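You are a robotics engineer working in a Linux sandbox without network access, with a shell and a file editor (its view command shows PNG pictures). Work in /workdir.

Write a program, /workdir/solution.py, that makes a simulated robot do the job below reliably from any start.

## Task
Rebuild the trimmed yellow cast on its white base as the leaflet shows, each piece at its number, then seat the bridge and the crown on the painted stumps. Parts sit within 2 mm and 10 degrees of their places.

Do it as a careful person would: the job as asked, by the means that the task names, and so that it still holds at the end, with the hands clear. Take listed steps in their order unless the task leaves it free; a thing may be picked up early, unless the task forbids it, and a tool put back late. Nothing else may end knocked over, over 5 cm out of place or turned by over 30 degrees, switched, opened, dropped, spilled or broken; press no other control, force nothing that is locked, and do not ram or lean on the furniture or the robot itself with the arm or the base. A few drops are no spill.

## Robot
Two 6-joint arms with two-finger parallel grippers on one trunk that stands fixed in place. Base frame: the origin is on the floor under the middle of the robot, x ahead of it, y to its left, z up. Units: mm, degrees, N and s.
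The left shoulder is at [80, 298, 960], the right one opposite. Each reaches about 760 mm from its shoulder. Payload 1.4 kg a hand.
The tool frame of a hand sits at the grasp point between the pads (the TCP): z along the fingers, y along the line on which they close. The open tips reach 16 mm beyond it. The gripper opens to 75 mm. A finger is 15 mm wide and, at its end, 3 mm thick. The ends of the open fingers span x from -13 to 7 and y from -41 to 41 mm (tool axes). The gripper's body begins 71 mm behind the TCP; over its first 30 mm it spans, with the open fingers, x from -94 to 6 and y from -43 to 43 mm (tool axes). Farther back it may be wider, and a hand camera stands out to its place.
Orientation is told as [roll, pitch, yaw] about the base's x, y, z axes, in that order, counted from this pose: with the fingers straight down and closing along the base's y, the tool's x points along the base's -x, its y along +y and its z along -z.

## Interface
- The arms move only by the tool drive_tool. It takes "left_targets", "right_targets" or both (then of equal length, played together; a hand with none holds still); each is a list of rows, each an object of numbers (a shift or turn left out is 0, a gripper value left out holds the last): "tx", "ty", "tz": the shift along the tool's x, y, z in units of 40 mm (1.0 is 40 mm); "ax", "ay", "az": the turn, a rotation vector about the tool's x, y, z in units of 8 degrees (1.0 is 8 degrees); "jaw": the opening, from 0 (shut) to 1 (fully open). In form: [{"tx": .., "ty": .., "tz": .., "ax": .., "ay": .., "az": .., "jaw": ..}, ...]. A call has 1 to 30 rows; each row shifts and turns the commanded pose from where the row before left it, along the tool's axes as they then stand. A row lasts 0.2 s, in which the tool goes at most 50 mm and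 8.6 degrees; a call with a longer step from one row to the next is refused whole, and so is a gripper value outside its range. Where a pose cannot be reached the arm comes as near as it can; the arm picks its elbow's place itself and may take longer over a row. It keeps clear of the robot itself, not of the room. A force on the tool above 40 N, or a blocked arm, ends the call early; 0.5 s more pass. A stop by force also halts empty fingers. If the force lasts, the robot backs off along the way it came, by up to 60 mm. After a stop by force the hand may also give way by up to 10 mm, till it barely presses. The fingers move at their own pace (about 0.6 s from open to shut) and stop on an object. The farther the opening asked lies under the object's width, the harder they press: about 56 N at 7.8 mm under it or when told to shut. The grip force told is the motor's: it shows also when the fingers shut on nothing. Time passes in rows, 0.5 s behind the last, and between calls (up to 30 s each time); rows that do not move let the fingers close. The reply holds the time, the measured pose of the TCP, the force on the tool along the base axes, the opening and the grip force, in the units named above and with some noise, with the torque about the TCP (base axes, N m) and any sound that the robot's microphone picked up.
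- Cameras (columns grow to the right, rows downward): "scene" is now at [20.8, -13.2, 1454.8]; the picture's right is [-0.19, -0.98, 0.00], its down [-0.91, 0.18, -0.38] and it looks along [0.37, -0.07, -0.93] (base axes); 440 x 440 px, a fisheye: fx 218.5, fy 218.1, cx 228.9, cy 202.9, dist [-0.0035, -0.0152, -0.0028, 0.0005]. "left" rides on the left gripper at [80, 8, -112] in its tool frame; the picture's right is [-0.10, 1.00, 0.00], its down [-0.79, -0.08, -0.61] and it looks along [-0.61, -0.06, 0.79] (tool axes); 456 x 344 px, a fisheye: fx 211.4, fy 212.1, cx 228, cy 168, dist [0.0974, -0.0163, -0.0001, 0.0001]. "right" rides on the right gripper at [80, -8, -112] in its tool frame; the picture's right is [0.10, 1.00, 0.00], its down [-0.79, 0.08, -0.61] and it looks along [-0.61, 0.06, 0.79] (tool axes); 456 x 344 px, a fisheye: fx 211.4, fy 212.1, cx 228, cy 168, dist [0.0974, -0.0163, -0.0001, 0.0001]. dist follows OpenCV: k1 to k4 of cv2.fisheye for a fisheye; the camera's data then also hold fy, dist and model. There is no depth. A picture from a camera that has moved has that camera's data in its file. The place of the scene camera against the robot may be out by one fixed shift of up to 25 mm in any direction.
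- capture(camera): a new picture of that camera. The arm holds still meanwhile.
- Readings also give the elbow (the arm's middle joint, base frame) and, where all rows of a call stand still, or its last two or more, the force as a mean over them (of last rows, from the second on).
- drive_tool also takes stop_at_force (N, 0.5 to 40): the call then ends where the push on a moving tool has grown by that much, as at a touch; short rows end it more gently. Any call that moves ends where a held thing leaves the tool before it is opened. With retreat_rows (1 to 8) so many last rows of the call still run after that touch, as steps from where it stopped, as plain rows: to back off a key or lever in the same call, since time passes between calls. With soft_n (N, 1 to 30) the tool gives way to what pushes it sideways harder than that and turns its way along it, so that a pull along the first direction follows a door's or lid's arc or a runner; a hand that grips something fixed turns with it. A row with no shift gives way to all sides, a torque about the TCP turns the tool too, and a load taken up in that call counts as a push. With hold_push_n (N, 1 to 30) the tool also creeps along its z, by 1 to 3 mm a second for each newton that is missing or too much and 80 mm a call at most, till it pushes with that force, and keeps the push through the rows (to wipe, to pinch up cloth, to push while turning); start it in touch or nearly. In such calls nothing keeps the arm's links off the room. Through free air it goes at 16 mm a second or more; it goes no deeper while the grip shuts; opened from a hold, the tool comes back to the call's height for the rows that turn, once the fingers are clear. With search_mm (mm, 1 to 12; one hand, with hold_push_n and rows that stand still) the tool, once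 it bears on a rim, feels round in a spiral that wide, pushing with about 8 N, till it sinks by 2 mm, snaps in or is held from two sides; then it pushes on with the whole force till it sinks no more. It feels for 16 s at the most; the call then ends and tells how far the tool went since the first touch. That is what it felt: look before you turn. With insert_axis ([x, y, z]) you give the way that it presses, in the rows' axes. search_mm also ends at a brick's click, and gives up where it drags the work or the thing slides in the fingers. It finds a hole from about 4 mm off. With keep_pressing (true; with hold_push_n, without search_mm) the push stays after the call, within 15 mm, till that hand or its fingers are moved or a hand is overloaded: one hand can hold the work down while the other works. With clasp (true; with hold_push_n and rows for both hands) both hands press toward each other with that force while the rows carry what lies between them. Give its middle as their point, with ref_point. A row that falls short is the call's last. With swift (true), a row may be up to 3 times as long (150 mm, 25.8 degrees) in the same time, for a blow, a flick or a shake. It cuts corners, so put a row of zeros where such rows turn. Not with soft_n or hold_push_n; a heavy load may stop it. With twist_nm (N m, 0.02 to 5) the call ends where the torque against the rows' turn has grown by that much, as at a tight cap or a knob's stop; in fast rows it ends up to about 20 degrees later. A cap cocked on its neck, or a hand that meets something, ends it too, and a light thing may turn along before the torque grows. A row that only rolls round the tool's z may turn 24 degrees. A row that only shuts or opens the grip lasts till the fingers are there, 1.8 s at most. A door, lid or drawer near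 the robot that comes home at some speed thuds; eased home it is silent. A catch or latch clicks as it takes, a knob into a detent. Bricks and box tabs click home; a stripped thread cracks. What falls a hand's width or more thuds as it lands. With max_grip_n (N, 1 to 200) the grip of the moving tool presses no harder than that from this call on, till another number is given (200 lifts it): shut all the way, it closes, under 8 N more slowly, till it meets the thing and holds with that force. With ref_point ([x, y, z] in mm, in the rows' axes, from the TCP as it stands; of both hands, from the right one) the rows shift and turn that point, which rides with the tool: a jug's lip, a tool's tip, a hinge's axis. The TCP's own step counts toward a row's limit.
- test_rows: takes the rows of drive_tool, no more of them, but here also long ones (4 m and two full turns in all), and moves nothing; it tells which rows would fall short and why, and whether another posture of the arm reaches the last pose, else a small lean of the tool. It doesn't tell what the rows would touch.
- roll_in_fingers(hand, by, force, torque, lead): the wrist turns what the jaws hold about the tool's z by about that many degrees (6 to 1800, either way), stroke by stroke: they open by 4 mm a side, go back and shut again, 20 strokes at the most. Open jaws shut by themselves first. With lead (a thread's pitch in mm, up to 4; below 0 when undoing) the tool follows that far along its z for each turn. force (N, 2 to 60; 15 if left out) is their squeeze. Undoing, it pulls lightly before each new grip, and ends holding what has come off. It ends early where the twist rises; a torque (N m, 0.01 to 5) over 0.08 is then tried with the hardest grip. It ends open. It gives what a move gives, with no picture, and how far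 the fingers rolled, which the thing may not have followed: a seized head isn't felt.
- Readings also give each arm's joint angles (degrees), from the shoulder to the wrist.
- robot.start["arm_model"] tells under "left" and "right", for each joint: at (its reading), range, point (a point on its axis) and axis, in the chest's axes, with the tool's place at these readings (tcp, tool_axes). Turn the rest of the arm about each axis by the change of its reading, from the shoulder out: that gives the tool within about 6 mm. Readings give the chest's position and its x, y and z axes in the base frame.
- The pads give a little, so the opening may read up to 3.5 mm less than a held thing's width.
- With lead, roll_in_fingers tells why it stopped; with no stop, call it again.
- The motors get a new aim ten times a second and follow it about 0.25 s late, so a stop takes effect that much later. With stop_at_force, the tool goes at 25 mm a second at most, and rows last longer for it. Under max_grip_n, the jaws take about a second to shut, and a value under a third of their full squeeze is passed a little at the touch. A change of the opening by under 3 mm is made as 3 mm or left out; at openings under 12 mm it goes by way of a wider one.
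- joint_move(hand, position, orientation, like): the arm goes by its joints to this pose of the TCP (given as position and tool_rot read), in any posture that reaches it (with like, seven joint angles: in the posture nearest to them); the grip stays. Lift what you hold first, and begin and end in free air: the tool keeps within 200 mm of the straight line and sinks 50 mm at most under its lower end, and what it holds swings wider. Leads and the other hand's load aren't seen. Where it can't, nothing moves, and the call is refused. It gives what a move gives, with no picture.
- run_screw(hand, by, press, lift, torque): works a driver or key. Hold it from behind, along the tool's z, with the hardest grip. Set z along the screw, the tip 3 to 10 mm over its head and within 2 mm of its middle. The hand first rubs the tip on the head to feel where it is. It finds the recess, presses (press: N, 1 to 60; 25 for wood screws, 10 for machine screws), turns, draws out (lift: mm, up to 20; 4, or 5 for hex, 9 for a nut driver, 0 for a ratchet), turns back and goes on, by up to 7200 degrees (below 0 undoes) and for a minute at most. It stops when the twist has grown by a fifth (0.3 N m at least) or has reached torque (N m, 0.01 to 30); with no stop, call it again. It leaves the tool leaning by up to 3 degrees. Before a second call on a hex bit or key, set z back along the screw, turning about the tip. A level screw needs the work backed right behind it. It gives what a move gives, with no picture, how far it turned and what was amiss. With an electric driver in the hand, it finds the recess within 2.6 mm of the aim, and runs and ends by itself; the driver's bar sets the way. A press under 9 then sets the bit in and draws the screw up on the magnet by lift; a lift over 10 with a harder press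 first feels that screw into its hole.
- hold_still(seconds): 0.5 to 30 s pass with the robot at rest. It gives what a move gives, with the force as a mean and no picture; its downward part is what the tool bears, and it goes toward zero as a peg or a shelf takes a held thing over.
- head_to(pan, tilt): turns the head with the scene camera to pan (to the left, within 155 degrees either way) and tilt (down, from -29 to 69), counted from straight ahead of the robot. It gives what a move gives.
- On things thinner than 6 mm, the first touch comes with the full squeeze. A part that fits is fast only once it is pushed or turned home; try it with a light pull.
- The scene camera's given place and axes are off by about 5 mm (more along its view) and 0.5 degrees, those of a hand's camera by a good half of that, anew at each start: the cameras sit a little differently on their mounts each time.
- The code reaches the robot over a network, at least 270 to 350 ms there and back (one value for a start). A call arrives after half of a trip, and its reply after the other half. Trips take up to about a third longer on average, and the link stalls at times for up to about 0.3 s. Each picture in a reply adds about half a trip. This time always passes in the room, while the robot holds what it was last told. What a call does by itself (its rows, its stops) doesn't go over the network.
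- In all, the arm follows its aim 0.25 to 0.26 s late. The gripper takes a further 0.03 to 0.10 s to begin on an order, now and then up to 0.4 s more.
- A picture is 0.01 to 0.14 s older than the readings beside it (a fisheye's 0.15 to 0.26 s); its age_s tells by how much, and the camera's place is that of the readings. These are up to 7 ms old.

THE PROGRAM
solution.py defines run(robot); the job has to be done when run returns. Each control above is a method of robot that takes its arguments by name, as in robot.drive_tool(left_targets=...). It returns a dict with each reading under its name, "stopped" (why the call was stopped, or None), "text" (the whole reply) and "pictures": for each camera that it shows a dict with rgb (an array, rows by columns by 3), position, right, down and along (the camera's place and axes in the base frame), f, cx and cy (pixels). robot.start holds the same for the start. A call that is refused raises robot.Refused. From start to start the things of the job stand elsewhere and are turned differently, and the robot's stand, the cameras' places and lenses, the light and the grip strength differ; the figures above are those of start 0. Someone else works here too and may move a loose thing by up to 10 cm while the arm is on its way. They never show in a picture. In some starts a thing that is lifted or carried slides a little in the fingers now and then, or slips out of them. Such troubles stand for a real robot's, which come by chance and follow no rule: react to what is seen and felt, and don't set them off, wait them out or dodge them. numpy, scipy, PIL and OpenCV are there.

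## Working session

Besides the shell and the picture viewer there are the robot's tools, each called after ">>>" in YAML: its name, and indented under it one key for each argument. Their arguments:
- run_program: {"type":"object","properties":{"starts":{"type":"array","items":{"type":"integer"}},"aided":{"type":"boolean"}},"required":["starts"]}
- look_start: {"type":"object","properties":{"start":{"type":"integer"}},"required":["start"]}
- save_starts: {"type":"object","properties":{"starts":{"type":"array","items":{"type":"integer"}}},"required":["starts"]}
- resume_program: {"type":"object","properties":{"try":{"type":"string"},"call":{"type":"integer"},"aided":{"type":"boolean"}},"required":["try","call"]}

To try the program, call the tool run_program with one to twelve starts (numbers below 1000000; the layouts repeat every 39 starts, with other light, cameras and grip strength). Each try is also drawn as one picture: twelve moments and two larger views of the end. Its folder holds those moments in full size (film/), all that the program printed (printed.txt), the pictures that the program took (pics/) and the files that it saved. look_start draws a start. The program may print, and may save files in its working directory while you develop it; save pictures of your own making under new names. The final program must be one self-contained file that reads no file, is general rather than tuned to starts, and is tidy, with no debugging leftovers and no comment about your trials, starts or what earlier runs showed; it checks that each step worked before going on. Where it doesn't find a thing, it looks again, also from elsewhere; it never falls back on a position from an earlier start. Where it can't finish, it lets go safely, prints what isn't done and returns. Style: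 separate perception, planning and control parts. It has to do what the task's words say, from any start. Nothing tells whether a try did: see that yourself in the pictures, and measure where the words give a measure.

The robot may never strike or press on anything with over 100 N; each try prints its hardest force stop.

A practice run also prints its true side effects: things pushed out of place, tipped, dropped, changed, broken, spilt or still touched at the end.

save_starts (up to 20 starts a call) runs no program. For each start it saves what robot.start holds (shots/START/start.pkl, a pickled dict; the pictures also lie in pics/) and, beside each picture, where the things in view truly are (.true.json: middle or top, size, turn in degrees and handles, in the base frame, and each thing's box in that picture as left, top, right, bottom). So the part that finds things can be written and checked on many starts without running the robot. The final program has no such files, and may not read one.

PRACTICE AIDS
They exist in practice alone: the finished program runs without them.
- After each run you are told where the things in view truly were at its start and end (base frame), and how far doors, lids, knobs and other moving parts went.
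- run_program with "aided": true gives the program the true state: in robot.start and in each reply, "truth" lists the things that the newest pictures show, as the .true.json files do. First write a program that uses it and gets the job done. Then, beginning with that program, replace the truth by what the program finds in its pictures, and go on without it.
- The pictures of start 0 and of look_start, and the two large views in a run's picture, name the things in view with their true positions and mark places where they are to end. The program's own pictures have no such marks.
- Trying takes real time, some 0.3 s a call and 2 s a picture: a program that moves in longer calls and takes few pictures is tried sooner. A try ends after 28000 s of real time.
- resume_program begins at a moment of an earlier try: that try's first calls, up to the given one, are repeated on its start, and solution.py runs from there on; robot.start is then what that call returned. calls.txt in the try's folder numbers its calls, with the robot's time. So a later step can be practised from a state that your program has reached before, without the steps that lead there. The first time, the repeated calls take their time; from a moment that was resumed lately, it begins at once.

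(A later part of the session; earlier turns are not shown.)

View /workdir/dev/a.png

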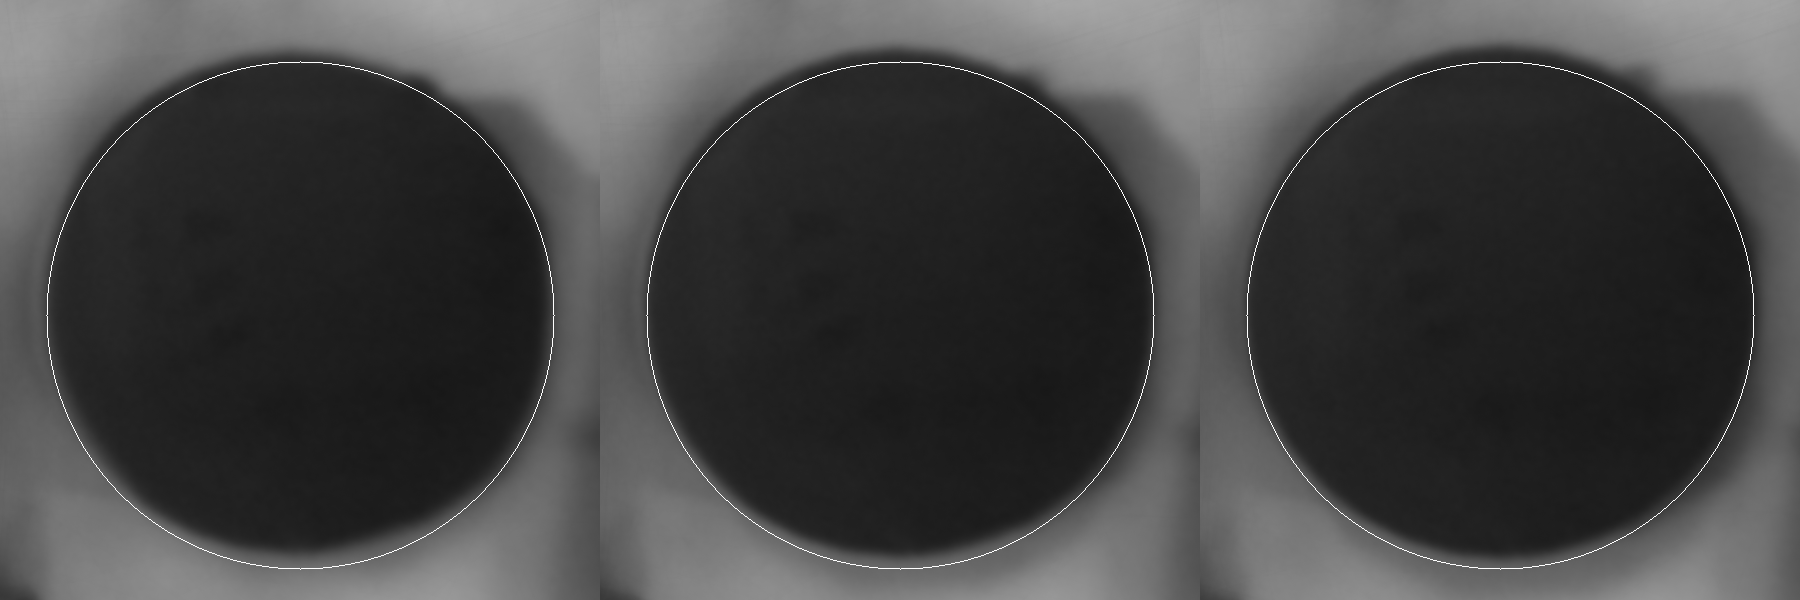

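```bash
cd /workdir; ls -la . src dev runs shots | head -120; cat src/00_geometry.py
```

```text
.:
total 40
drwxr-xr-x  8 agent agent 4096 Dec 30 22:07 .
drwxr-xr-x 22 root  root  4096 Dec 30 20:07 ..
drwxr-xr-x  2 agent agent 4096 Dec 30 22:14 dev
drwxr-xr-x  2 agent agent 4096 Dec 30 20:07 pics
drwxr-xr-x 14 agent agent 4096 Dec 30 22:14 runs
drwxr-xr-x 22 agent agent 4096 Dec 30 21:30 shots
-rw-r--r--  1 agent agent 4480 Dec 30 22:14 solution.py
drwxr-xr-x  2 agent agent 4096 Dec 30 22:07 src
drwxr-xr-x  3 agent agent 4096 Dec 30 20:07 start0

dev:
total 13500
drwxr-xr-x 2 agent agent    4096 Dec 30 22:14 .
drwxr-xr-x 8 agent agent    4096 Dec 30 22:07 ..
-rw-r--r-- 1 agent agent  252907 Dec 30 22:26 a.png
-rw-r--r-- 1 agent agent  201971 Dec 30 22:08 arm_data.pkl
-rw-r--r-- 1 agent agent    1263 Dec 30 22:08 arm_fit.py
-rw-r--r-- 1 agent agent    2289 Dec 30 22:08 arm_fit2.py
-rw-r--r-- 1 agent agent    1495 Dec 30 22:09 arm_fit3.py
-rw-r--r-- 1 agent agent    1792 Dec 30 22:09 arm_fit4.py
-rw-r--r-- 1 agent agent 1774591 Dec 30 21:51 b.png
-rw-r--r-- 1 agent agent    4422 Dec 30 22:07 base_fit.py
-rw-r--r-- 1 agent agent 8652928 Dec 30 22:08 base_mean.npy
-rw-r--r-- 1 agent agent   84343 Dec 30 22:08 base_views.pkl
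-rw-r--r-- 1 agent agent 2694669 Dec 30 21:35 c.png
-rw-r--r-- 1 agent agent     745 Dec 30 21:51 crop.py
-rw-r--r-- 1 agent agent    2835 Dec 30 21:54 exp_cal.py
-rw-r--r-- 1 agent agent    1457 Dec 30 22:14 exp_fr.py
-rw-r--r-- 1 agent agent    1070 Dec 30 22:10 fr_an.py
-rw-r--r-- 1 agent agent   79331 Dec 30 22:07 init_views.pkl
-rw-r--r-- 1 agent agent    3177 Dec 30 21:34 lib0.py
-rw-r--r-- 1 agent agent     680 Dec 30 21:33 mont.py
-rw-r--r-- 1 agent agent    1842 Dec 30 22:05 t.py
-rw-r--r-- 1 agent agent     471 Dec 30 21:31 tab.py
-rw-r--r-- 1 agent agent    1352 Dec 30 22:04 vis0.py

runs:
total 56
drwxr-xr-x 14 agent agent 4096 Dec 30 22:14 .
drwxr-xr-x  8 agent agent 4096 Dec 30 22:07 ..
drwxr-xr-x  3 agent agent 4096 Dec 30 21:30 002_start1
drwxr-xr-x  4 agent agent 4096 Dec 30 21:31 003_start5
drwxr-xr-x  4 agent agent 4096 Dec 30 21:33 004_start5
drwxr-xr-x  4 agent agent 4096 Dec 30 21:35 005_start5
drwxr-xr-x  4 agent agent 4096 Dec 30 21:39 006_start5
drwxr-xr-x  4 agent agent 4096 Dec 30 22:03 007_start10
drwxr-xr-x  4 agent agent 4096 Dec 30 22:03 007_start18
drwxr-xr-x  4 agent agent 4096 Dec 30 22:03 007_start2
drwxr-xr-x  4 agent agent 4096 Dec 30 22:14 008_start10
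drwxr-xr-x  4 agent agent 4096 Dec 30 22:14 008_start2
drwxr-xr-x  4 agent agent 4096 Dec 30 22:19 009_start1
drwxr-xr-x  4 agent agent 4096 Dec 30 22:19 009_start16

shots:
total 88
drwxr-xr-x 22 agent agent 4096 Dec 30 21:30 .
drwxr-xr-x  8 agent agent 4096 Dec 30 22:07 ..
drwxr-xr-x  3 agent agent 4096 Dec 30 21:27 0
drwxr-xr-x  3 agent agent 4096 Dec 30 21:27 1
drwxr-xr-x  3 agent agent 4096 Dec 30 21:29 10
drwxr-xr-x  3 agent agent 4096 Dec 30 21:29 11
drwxr-xr-x  3 agent agent 4096 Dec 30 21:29 12
drwxr-xr-x  3 agent agent 4096 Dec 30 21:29 13
drwxr-xr-x  3 agent agent 4096 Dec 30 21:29 14
drwxr-xr-x  3 agent agent 4096 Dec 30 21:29 15
drwxr-xr-x  3 agent agent 4096 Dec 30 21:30 16
drwxr-xr-x  3 agent agent 4096 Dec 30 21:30 17
drwxr-xr-x  3 agent agent 4096 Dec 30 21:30 18
drwxr-xr-x  3 agent agent 4096 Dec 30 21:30 19
drwxr-xr-x  3 agent agent 4096 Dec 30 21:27 2
drwxr-xr-x  3 agent agent 4096 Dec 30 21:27 3
drwxr-xr-x  3 agent agent 4096 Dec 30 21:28 4
drwxr-xr-x  3 agent agent 4096 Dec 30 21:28 5
drwxr-xr-x  3 agent agent 4096 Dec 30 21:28 6
drwxr-xr-x  3 agent agent 4096 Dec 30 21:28 7
drwxr-xr-x  3 agent agent 4096 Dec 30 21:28 8
drwxr-xr-x  3 agent agent 4096 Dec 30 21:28 9

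src:
total 16
drwxr-xr-x 2 agent agent 4096 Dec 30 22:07 .
drwxr-xr-x 8 agent agent 4096 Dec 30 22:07 ..
-rw-r--r-- 1 agent agent 5806 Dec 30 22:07 00_geometry.py
import itertools
from dataclasses import dataclass, field

import cv2
import numpy as np
from scipy.spatial import ConvexHull
from scipy.spatial.transform import Rotation


# ======================================================================================
# Geometry. A pose is a 4 x 4 matrix; lengths are in mm.
# ======================================================================================

def make_pose(axes=None, origin=(0, 0, 0)):
    pose = np.eye(4)
    if axes is not None:
        pose[:3, :3] = axes
    pose[:3, 3] = origin
    return pose


def shift(x, y, z):
    return make_pose(None, (x, y, z))


def turn(axis, degrees):
    return make_pose(Rotation.from_euler(axis, degrees, degrees=True).as_matrix())


def inverse(pose):
    return make_pose(pose[:3, :3].T, -pose[:3, :3].T @ pose[:3, 3])


def apply(pose, points):
    return np.asarray(points, float) @ pose[:3, :3].T + pose[:3, 3]


def from_twist(twist):
    """The pose with that shift (mm) and rotation vector (radians)."""
    return make_pose(cv2.Rodrigues(np.array(twist[3:], float))[0], twist[:3])


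def to_twist(pose):
    return np.r_[pose[:3, 3], Rotation.from_matrix(pose[:3, :3]).as_rotvec()]


def between(a, b, fraction):
    return a @ from_twist(to_twist(inverse(a) @ b) * fraction)


def separation(a, b):
    """The distance (mm) and the angle (degrees) between two poses."""
    twist = to_twist(inverse(a) @ b)
    return np.linalg.norm(twist[:3]), np.degrees(np.linalg.norm(twist[3:]))


def unit(vectors):
    vectors = np.asarray(vectors, float)
    return vectors / (np.linalg.norm(vectors, axis=-1, keepdims=True) + 1e-12)


def heading(pose):
    return np.degrees(np.arctan2(pose[1, 0], pose[0, 0]))


def lean(pose):
    """The angle between a pose's z axis and the vertical, in degrees."""
    return np.degrees(np.arccos(np.clip(pose[2, 2], -1, 1)))


class Shape:
    """A rigid thing: a union of convex parts, with points sampled along its edges.

    parts are (points, material); marks are (outline, normal, material), for the patches
    that lie in a face, with their outline running anticlockwise about the normal.
    """

    def __init__(self, parts, marks=(), spacing=0.9):
        self.parts = [np.asarray(points, float) for points, _ in parts]
        self.materials = [material for _, material in parts]
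        self.marks = [(np.asarray(o, float), np.asarray(n, float), m) for o, n, m in marks]
        self.corners = np.vstack(self.parts + [outline for outline, _, _ in self.marks])
        self.planes, self.spheres, edges, first = [], [], [], 0
        for points, material in zip(self.parts, self.materials):
            hull = ConvexHull(points)
            self.planes.append(np.unique(hull.equations.round(5), axis=0))
            middle = (points.min(0) + points.max(0)) / 2
            self.spheres.append((middle, np.linalg.norm(points - middle, axis=1).max()))
            for face, (triangle, others) in enumerate(zip(hull.simplices, hull.neighbors)):
                for k, other in enumerate(others):
                    n1, n2 = hull.equations[face, :3], hull.equations[other, :3]
                    if other > face and n1 @ n2 < 0.9995:
                        i, j = np.delete(triangle, k) + first
                        edges.append((i, j, n1, n2, material, len(self.planes) - 1))
            first += len(points)
        for outline, normal, material in self.marks:
            for k in range(len(outline)):
                edges.append((first + k, first + (k + 1) % len(outline), normal, normal, material, -1))
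            first += len(outline)
        self._sample(edges, spacing)

    def _sample(self, edges, spacing):
        rows = []
        for i, j, *rest in edges:
            length = np.linalg.norm(self.corners[j] - self.corners[i])
            count = max(1, round(length / spacing))
            rows += [(i, j, (k + 0.5) / count, length / count, *rest) for k in range(count)]
        i, j, fraction, length, n1, n2, material, part = map(np.array, zip(*rows))
        points = self.corners[i] + fraction[:, None] * (self.corners[j] - self.corners[i])
        keep = np.ones(len(points), bool)
        for index, planes in enumerate(self.planes):
            buried = ((points + 0.03 * unit(n1 + n2)) @ planes[:, :3].T + planes[:, 3]).max(1) < 0
            keep &= ~buried | (part == index) | (part < 0)
        self.ends, self.fraction = np.c_[i, j][keep], fraction[keep]
        self.points, self.length = points[keep], length[keep]
        self.tangent = unit(self.corners[j] - self.corners[i])[keep]
        self.to_corner = (np.minimum(fraction, 1 - fraction)
                          * np.linalg.norm(self.corners[j] - self.corners[i], axis=1))[keep]
        self.n1, self.n2, self.material, self.part = n1[keep], n2[keep], material[keep], part[keep]

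    def cast(self, origin, directions):
        """For unit rays in the shape's frame: the distance to the first part met, and that part."""
        nearest = np.full(len(directions), np.inf)
        which = np.full(len(directions), -1)
        for index, (planes, (middle, radius)) in enumerate(zip(self.planes, self.spheres)):
            offset = middle - origin
            near = np.flatnonzero(offset @ offset - (directions @ offset) ** 2 < radius ** 2)
            if not len(near):
                continue
            slope = directions[near] @ planes[:, :3].T
            crossing = -(planes[:, :3] @ origin + planes[:, 3]) / np.where(slope == 0, 1e-12, slope)
            enter = np.where(slope < 0, crossing, -np.inf).max(1)
            leave = np.where(slope >= 0, crossing, np.inf).min(1)
            hit = (enter < leave) & (enter > 0) & (enter < nearest[near])
            nearest[near[hit]], which[near[hit]] = enter[hit], index
        return nearest, which
```

```bash
cd /workdir; cat dev/lib0.py; cat dev/vis0.py; cat dev/tab.py; cat dev/mont.py; cat dev/crop.py
```

```text
import numpy as np, pickle, time
from scipy.spatial.transform import Rotation as Rot
R0=np.diag([-1.,1.,-1.])
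def rpy2R(r): return Rot.from_euler('xyz',r,degrees=True).as_matrix()@R0
def R2rpy(R): return Rot.from_matrix(R@R0.T).as_euler('xyz',degrees=True)
def pose(rep,h): return np.array(rep[h+'_position'],float), rpy2R(rep[h+'_tool_rot'])
def rows_to(p0,Ra,p1,Rb,step=40.,astep=8.,jaw=None,minrows=1):
    rv=Rot.from_matrix(Ra.T@Rb).as_rotvec()
    n=max(minrows,int(np.ceil(np.linalg.norm(p1-p0)/step)),int(np.ceil(np.degrees(np.linalg.norm(rv))/astep)))
    rows=[];R=Ra
    for i in range(n):
        d=R.T@(p1-p0)/n/40
        a=np.degrees(rv)/n/8
        r=dict(tx=float(d[0]),ty=float(d[1]),tz=float(d[2]),ax=float(a[0]),ay=float(a[1]),az=float(a[2]))
        if jaw is not None: r['jaw']=jaw
        rows.append(r)
        R=R@Rot.from_rotvec(rv/n).as_matrix()
    return rows
CAM={'left':np.array([80.,8,-112]),'right':np.array([80.,-8,-112])}
class Arm:
    def __init__(s,robot,h):
        s.robot=robot;s.h=h;s.p,s.R=pose(robot.start,h);s.rep=robot.start
    def go(s,p,R,jaw=None,step=45.,astep=8.,minrows=1,**k):
        rows=rows_to(s.p,s.R,np.array(p,float),R,jaw=jaw,step=step,astep=astep,minrows=minrows)
        for i in range(0,len(rows),30):
            s.rep=s.robot.drive_tool(**{s.h+'_targets':rows[i:i+30]},**k)
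        s.p=np.array(p,float);s.R=R
        q,Q=pose(s.rep,s.h)
        print(s.h,'cmd',s.p.round(1),R2rpy(R).round(1),'err',(q-s.p).round(1),np.degrees(Rot.from_matrix(Q@R.T).as_rotvec()).round(1),s.rep['stopped'],s.rep[s.h+'_contact_force'],s.rep[s.h+'_joint angles'])
        return s.rep
    def snap(s):
        r=s.robot.capture(camera=s.h)
        return r
class Kin:
    def __init__(s,start,h):
        m=start['arm_model'][h]; idx=[0,1,3,4,5,6]
        s.q0=np.array(m['at'])[idx]; s.rng=np.array(m['range'])[idx]
        c=np.array(start['chest position'])
        s.pt=np.array(m['point'])[idx]+c; s.ax=np.array(m['axis'])[idx]
        s.ax/=np.linalg.norm(s.ax,axis=1)[:,None]
        s.tcp=np.array(m['tcp'])+c; s.R=Rot.from_matrix(np.array(m['tool_axes']).T).as_matrix()
    def fk(s,q):
        R=np.eye(3);t=np.zeros(3);P=[];A=[]
        for i in range(6):
            P.append(R@s.pt[i]+t);A.append(R@s.ax[i])
            Q=Rot.from_rotvec(s.ax[i]*np.radians(q[i]-s.q0[i])).as_matrix()
            t=t+R@(s.pt[i]-Q@s.pt[i]);R=R@Q
        return R@s.tcp+t,R@s.R,np.array(P),np.array(A)
    def ik(s,p,R,q=None):
        q=np.array(s.q0 if q is None else q,float)
        for it in range(60):
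            t,Q,P,A=s.fk(q)
            e=np.r_[p-t,200*Rot.from_matrix(R@Q.T).as_rotvec()]
            if np.linalg.norm(e)<0.01: break
            J=np.vstack([np.cross(A,t-P).T,200*A.T])
            d=np.degrees(np.linalg.solve(J.T@J+25*np.eye(6),J.T@e))
            q=np.clip(q+d/max(1,np.abs(d).max()/20),s.rng[:,0],s.rng[:,1])
        return q,np.linalg.norm(e)
def joints(rep,h): return np.array(rep[h+'_joint angles'])[[0,1,3,4,5,6]]
def viewpose(h,tgt,yaw,pitch,d,off,roll=0):
    R=rpy2R([roll,pitch,yaw])
    v=R@np.array([-np.sin(np.radians(off)),0,np.cos(np.radians(off))])
    return np.array(tgt)-d*v-R@CAM[h],R
import numpy as np, cv2
from scipy.spatial.transform import Rotation as Rot
def T_(R,p):
    T=np.eye(4);T[:3,:3]=R;T[:3,3]=p;return T
def inv(T): return T_(T[:3,:3].T,-T[:3,:3].T@T[:3,3])
def app(T,P): return np.asarray(P)@T[:3,:3].T+T[:3,3]
def se3(x): return T_(Rot.from_rotvec(x[3:]).as_matrix(),x[:3])
def lg(T): return np.r_[T[:3,3],Rot.from_matrix(T[:3,:3]).as_rotvec()]
def Tz(yaw,p): return T_(Rot.from_euler('z',yaw,degrees=True).as_matrix(),p)
def campose(pic):
    return T_(Rot.from_matrix(np.array([pic['right'],pic['down'],pic['along']]).T).as_matrix(),pic['position'])
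def proj(pic,P):
    r=np.hypot(P[...,0],P[...,1])+1e-9; t=np.arctan2(r,P[...,2]); k=pic['dist'];t2=t*t
    d=t*(1+t2*(k[0]+t2*(k[1]+t2*(k[2]+t2*k[3]))))/r
    return np.stack([pic['f']*d*P[...,0]+pic['cx'],pic['fy']*d*P[...,1]+pic['cy']],-1)
def rays(pic,uv):
    x=(uv[...,0]-pic['cx'])/pic['f'];y=(uv[...,1]-pic['cy'])/pic['fy'];d=np.hypot(x,y)+1e-9;t=d.copy();k=pic['dist']
    for _ in range(8):
        t2=t*t;t=d/(1+t2*(k[0]+t2*(k[1]+t2*(k[2]+t2*k[3]))))
    s=np.sin(t)/d
    return np.stack([x*s,y*s,np.cos(t)],-1)
def ortho(pic,Tcb,half=52,res=0.1,z=0):
    g=np.arange(-half,half,res)+res/2
    X,Y=np.meshgrid(g,-g)
    uv=proj(pic,app(Tcb,np.stack([X,Y,0*X+z],-1))).astype(np.float32)
    return cv2.remap(pic['rgb'],uv[...,0],uv[...,1],cv2.INTER_CUBIC)
import json,sys,glob
for s in sys.argv[1:]:
    th={}
    for c in ['scene','left','right']:
        d=json.load(open(f'shots/{s}/pics/000_{c}.true.json'))
        for t in d['things']:
            th[(t['name'],tuple(t['centre']))]=t
    print('start',s)
    for k,t in th.items():
        print('   %-22s'%t['name'],t['centre'],t['size'],t['yaw'],t['tilt'],t['foot_top_z'],{a:b for a,b in t.items() if a not in('name','centre','size','yaw','tilt','foot_top_z','box')})
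import sys,cv2,numpy as np,glob
# usage: mont.py out cols scale rot files...
out,cols,sc,rot=sys.argv[1],int(sys.argv[2]),float(sys.argv[3]),int(sys.argv[4])
ims=[]
for f in sys.argv[5:]:
    im=cv2.imread(f)
    if rot: im=im[::-1,::-1].copy()
    im=cv2.resize(im,None,fx=sc,fy=sc,interpolation=cv2.INTER_CUBIC)
    cv2.putText(im,f.split('/')[-1][:-4],(5,18),0,0.55,(0,255,255),1)
    ims.append(im)
h=max(i.shape[0] for i in ims);w=max(i.shape[1] for i in ims)
ims=[cv2.copyMakeBorder(i,0,h-i.shape[0],0,w-i.shape[1],0) for i in ims]
while len(ims)%cols: ims.append(np.zeros_like(ims[0]))
cv2.imwrite(out,np.vstack([np.hstack(ims[i:i+cols]) for i in range(0,len(ims),cols)]))
import sys,cv2,numpy as np
# usage: crop.py out cols size half file:x:y ...   (x,y in upright picture)
out,cols,size=sys.argv[1],int(sys.argv[2]),int(sys.argv[3])
ims=[]
for a in sys.argv[4:]:
    f,x,y,h=a.split(':');x,y,h=int(x),int(y),int(h)
    im=cv2.imread(f)[::-1,::-1]
    im=cv2.copyMakeBorder(im,200,200,200,200,0)
    c=im[y+200-h:y+200+h,x+200-h:x+200+h].astype(np.float32)
    c=np.clip(c*(235/np.percentile(c,99.5)),0,255).astype(np.uint8)
    c=cv2.resize(c,(size,size),interpolation=cv2.INTER_CUBIC)
    cv2.putText(c,f.split('/')[-1][:-4],(5,18),0,0.55,(0,255,255),1)
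    ims.append(c)
while len(ims)%cols: ims.append(np.zeros_like(ims[0]))
cv2.imwrite(out,np.vstack([np.hstack(ims[i:i+cols]) for i in range(0,len(ims),cols)]))
```

```bash
cd /workdir; python dev/tab.py 0 1 2 | cut -c1-220; ls runs/006_start5/pics runs/005_start5/pics runs/009_start1 runs/009_start1/*; cat shots/0/pics/000_scene.true.json | head -c 1500
```

```text
start 0
   white cast base        [465.0, 83.0, 767.0] [100.0, 100.0, 54.0] -34.0 0 [740.0, 794.0] {}
   gap piece              [518.0, 201.0, 751.0] [11.0, 14.0, 22.0] -60.0 0 [740.0, 762.0] {}
   blue die               [478.0, 254.0, 754.0] [8.0, 14.0, 28.0] 89.0 0 [740.0, 768.0] {}
   short front piece      [363.0, 137.0, 760.0] [31.0, 16.0, 31.0] -41.0 0 [745.0, 776.0] {}
   long front piece       [358.0, 9.0, 755.0] [38.0, 18.0, 31.0] 125.0 0 [740.0, 771.0] {}
   green die              [274.0, 50.0, 754.0] [11.0, 14.0, 28.0] 173.0 0 [740.0, 768.0] {}
   molar piece            [435.0, -38.0, 745.0] [10.0, 14.0, 31.0] 65.0 90 [740.0, 750.0] {}
   porcelain bridge       [412.0, 196.0, 766.0] [28.0, 11.0, 9.0] -41.0 0 [762.0, 771.0] {}
   wooden die rack        [362.0, 137.0, 753.0] [48.0, 190.0, 27.0] -41.0 0 [740.0, 767.0] {}
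   wooden die rack        [589.0, 34.0, 753.0] [48.0, 190.0, 27.0] -46.0 0 [740.0, 767.0] {}
   bur stand              [603.0, -130.0, 751.0] [138.0, 40.0, 22.0] -45.0 0 [740.0, 762.0] {}
   cast leaflet           [703.0, 215.0, 873.0] [420.0, 193.0, 265.0] -45.0 0 [740.0, 1005.0] {}
   black sanding drum     [669.0, -25.0, 767.0] [14.0, 14.0, 48.0] -45.0 1 [743.0, 791.0] {}
start 1
   white cast base        [496.0, -71.0, 767.0] [100.0, 100.0, 54.0] 134.0 0 [740.0, 794.0] {}
   red die                [491.0, 61.0, 754.0] [10.0, 14.0, 28.0] -30.0 0 [740.0, 768.0] {}
   blue die               [387.0, -99.0, 754.0] [8.0, 14.0, 28.0] 139.0 0 [740.0, 768.0] {}
   short front piece      [403.0, -18.0, 760.0] [31.0, 16.0, 31.0] -44.0 0 [745.0, 776.0] {}
   long front piece       [446.0, -159.0, 755.0] [38.0, 18.0, 31.0] 2.0 0 [740.0, 771.0] {}
   molar piece            [498.0, -192.0, 745.0] [10.0, 14.0, 31.0] -9.0 90 [740.0, 750.0] {}
   porcelain bridge       [455.0, 37.0, 766.0] [28.0, 11.0, 9.0] -44.0 0 [762.0, 771.0] {}
   wooden die rack        [402.0, -19.0, 753.0] [48.0, 190.0, 27.0] -44.0 0 [740.0, 767.0] {}
   cast leaflet           [711.0, 30.0, 873.0] [420.0, 193.0, 265.0] -48.0 0 [740.0, 1005.0] {}
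start 2
   white cast base        [425.0, 16.0, 767.0] [100.0, 100.0, 54.0] -45.0 0 [740.0, 794.0] {}
   red die                [483.0, 77.0, 754.0] [10.0, 14.0, 28.0] -148.0 0 [740.0, 768.0] {}
   gap piece              [260.0, -79.0, 751.0] [11.0, 14.0, 22.0] 46.0 0 [740.0, 762.0] {}
   blue die               [473.0, -78.0, 754.0] [8.0, 14.0, 28.0] -23.0 0 [740.0, 768.0] {}
   short front piece      [359.0, -52.0, 755.0] [31.0, 16.0, 31.0] 0.0 0 [740.0, 771.0] {}
   long front piece       [394.0, -220.0, 755.0] [38.0, 18.0, 31.0] -76.0 0 [740.0, 771.0] {}
   green die              [270.0, 69.0, 754.0] [11.0, 14.0, 28.0] -50.0 0 [740.0, 768.0] {}
   molar piece            [334.0, -16.0, 745.0] [10.0, 14.0, 31.0] -46.0 90 [740.0, 750.0] {}
   porcelain bridge       [375.0, 94.0, 766.0] [28.0, 11.0, 9.0] -45.0 0 [762.0, 771.0] {}
   wooden die rack        [322.0, 39.0, 753.0] [48.0, 190.0, 27.0] -45.0 0 [740.0, 767.0] {}
   wooden die rack        [491.0, -131.0, 753.0] [48.0, 190.0, 27.0] -45.0 0 [740.0, 767.0] {}
   bur stand              [568.0, -235.0, 751.0] [138.0, 40.0, 22.0] -45.0 0 [740.0, 762.0] {}
   black sanding drum     [634.0, -131.0, 767.0] [14.0, 14.0, 48.0] -45.0 1 [743.0, 791.0] {}
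   cast leaflet           [649.0, 126.0, 873.0] [420.0, 193.0, 265.0] -50.0 0 [740.0, 1005.0] {}
   blue drying rack       [653.0, -151.0, 749.0] [134.0, 36.0, 18.0] -45.0 0 [740.0, 758.0] {}
runs/009_start1/calls.txt
runs/009_start1/film.png
runs/009_start1/log.pkl
runs/009_start1/printed.txt
runs/009_start1/solution.py

runs/005_start5/pics:
000_left.json
000_left.png
000_right.json
000_right.png
000_scene.json
000_scene.png
005_left.json
005_left.png
007_left.json
007_left.png
009_left.json
009_left.png
012_left.json
012_left.png
014_left.json
014_left.png
017_left.json
017_left.png
019_left.json
019_left.png
021_left.json
021_left.png
024_left.json
024_left.png
026_left.json
026_left.png
028_left.json
028_left.png
031_left.json
031_left.png
034_left.json
034_left.png
037_left.json
037_left.png
039_left.json
039_left.png
041_left.json
041_left.png
044_left.json
044_left.png
046_left.json
046_left.png

runs/006_start5/pics:
000_left.json
000_left.png
000_right.json
000_right.png
000_scene.json
000_scene.png
008_left.json
008_left.png
011_left.json
011_left.png
013_left.json
013_left.png
018_left.json
018_left.png
023_left.json
023_left.png
028_left.json
028_left.png
033_left.json
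033_left.png
038_left.json
038_left.png
040_left.json
040_left.png
045_left.json
045_left.png
050_left.json
050_left.png
052_left.json
052_left.png
057_left.json
057_left.png
062_left.json
062_left.png
067_left.json
067_left.png
072_left.json
072_left.png
077_left.json
077_left.png
082_left.json
082_left.png
087_left.json
087_left.png
092_left.json
092_left.png
097_left.json
097_left.png
101_left.json
101_left.png
106_left.json
106_left.png
111_left.json
111_left.png
116_left.json
116_left.png
124_right.json
124_right.png
129_right.json
129_right.png
134_right.json
134_right.png
138_right.json
138_right.png
143_right.json
143_right.png
147_right.json
147_right.png
152_right.json
152_right.png
156_right.json
156_right.png
161_right.json
161_right.png

runs/009_start1:
calls.txt
film
film.png
log.pkl
pics
printed.txt
solution.py

runs/009_start1/film:
00_0s.png
01_23s.png
02_44s.png
03_64s.png
04_86s.png
05_107s.png
06_128s.png
07_160s.png
08_198s.png
09_248s.png
10_313s.png
11_396s.png

runs/009_start1/pics:
000_left.json
000_left.png
000_right.json
000_right.png
000_scene.json
000_scene.png
{"time_s": 0.0, "things": [{"name": "white cast base", "centre": [465.0, 83.0, 767.0], "size": [100.0, 100.0, 54.0], "yaw": -34.0, "tilt": 0, "foot_top_z": [740.0, 794.0], "box": [165, 150, 191, 177]}, {"name": "gap piece", "centre": [518.0, 201.0, 751.0], "size": [11.0, 14.0, 22.0], "yaw": -60.0, "tilt": 0, "foot_top_z": [740.0, 762.0]}, {"name": "blue die", "centre": [478.0, 254.0, 754.0], "size": [8.0, 14.0, 28.0], "yaw": 89.0, "tilt": 0, "foot_top_z": [740.0, 768.0]}, {"name": "short front piece", "centre": [363.0, 137.0, 760.0], "size": [31.0, 16.0, 31.0], "yaw": -41.0, "tilt": 0, "foot_top_z": [745.0, 776.0]}, {"name": "long front piece", "centre": [358.0, 9.0, 755.0], "size": [38.0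, 18.0, 31.0], "yaw": 125.0, "tilt": 0, "foot_top_z": [740.0, 771.0]}, {"name": "green die", "centre": [274.0, 50.0, 754.0], "size": [11.0, 14.0, 28.0], "yaw": 173.0, "tilt": 0, "foot_top_z": [740.0, 768.0]}, {"name": "molar piece", "centre": [435.0, -38.0, 745.0], "size": [10.0, 14.0, 31.0], "yaw": 65.0, "tilt": 90, "foot_top_z": [740.0, 750.0]}, {"name": "porcelain bridge", "centre": [412.0, 196.0, 766.0], "size": [28.0, 11.0, 9.0], "yaw": -41.0, "tilt": 0, "foot_top_z": [762.0, 771.0]}, {"name": "wooden die rack", "centre": [362.0, 137.0, 753.0], "size": [48.0, 190.0, 27.0], "yaw": -41.0, "tilt": 0, "foot_top_z": [740.0, 767.0], "box": [145, 175, 193, 211]}, {"name": "wooden die rack", "centre": [589.0, 34.0, 753.0], "size": [48.0, 190.0, 27.0], "yaw": -46.0, "tilt": 0, "foot_top_z": [740.
```

View /workdir/start0/pics/000_scene.png

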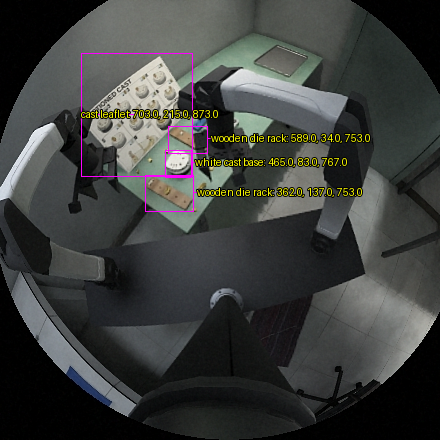

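```bash
cd /workdir; python dev/tab.py 5 | cut -c1-200; python dev/mont.py dev/a.png 4 1.0 1 $(ls runs/006_start5/pics/*_left.png | sed -n 2,13p); python dev/mont.py dev/b.png 4 1.0 1 $(ls runs/006_start5/pics/*_left.png | sed -n 14,26p) ; python dev/mont.py dev/c.png 3 1.0 1 $(ls runs/006_start5/pics/*_right.png | sed -n 2,10p)
```

```text
start 5
   white cast base        [467.0, 113.0, 767.0] [100.0, 100.0, 54.0] -132.0 0 [740.0, 794.0] {}
   red die                [252.0, 52.0, 754.0] [10.0, 14.0, 28.0] -119.0 0 [740.0, 768.0] {}
   gap piece              [420.0, 264.0, 751.0] [11.0, 14.0, 22.0] 113.0 0 [740.0, 762.0] {}
   blue die               [467.0, 228.0, 754.0] [8.0, 14.0, 28.0] 32.0 0 [740.0, 768.0] {}
   short front piece      [358.0, 145.0, 760.0] [31.0, 16.0, 31.0] -45.0 0 [745.0, 776.0] {}
   long front piece       [535.0, -156.0, 755.0] [38.0, 18.0, 31.0] 154.0 0 [740.0, 771.0] {}
   green die              [378.0, 60.0, 754.0] [11.0, 14.0, 28.0] 174.0 0 [740.0, 768.0] {}
   molar piece            [447.0, 14.0, 745.0] [10.0, 14.0, 31.0] 144.0 90 [740.0, 750.0] {}
   porcelain bridge       [410.0, 200.0, 766.0] [28.0, 11.0, 9.0] -45.0 0 [762.0, 771.0] {}
   wooden die rack        [357.0, 145.0, 753.0] [48.0, 190.0, 27.0] -45.0 0 [740.0, 767.0] {}
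   cast leaflet           [707.0, 167.0, 873.0] [420.0, 193.0, 265.0] -44.0 0 [740.0, 1005.0] {}
```

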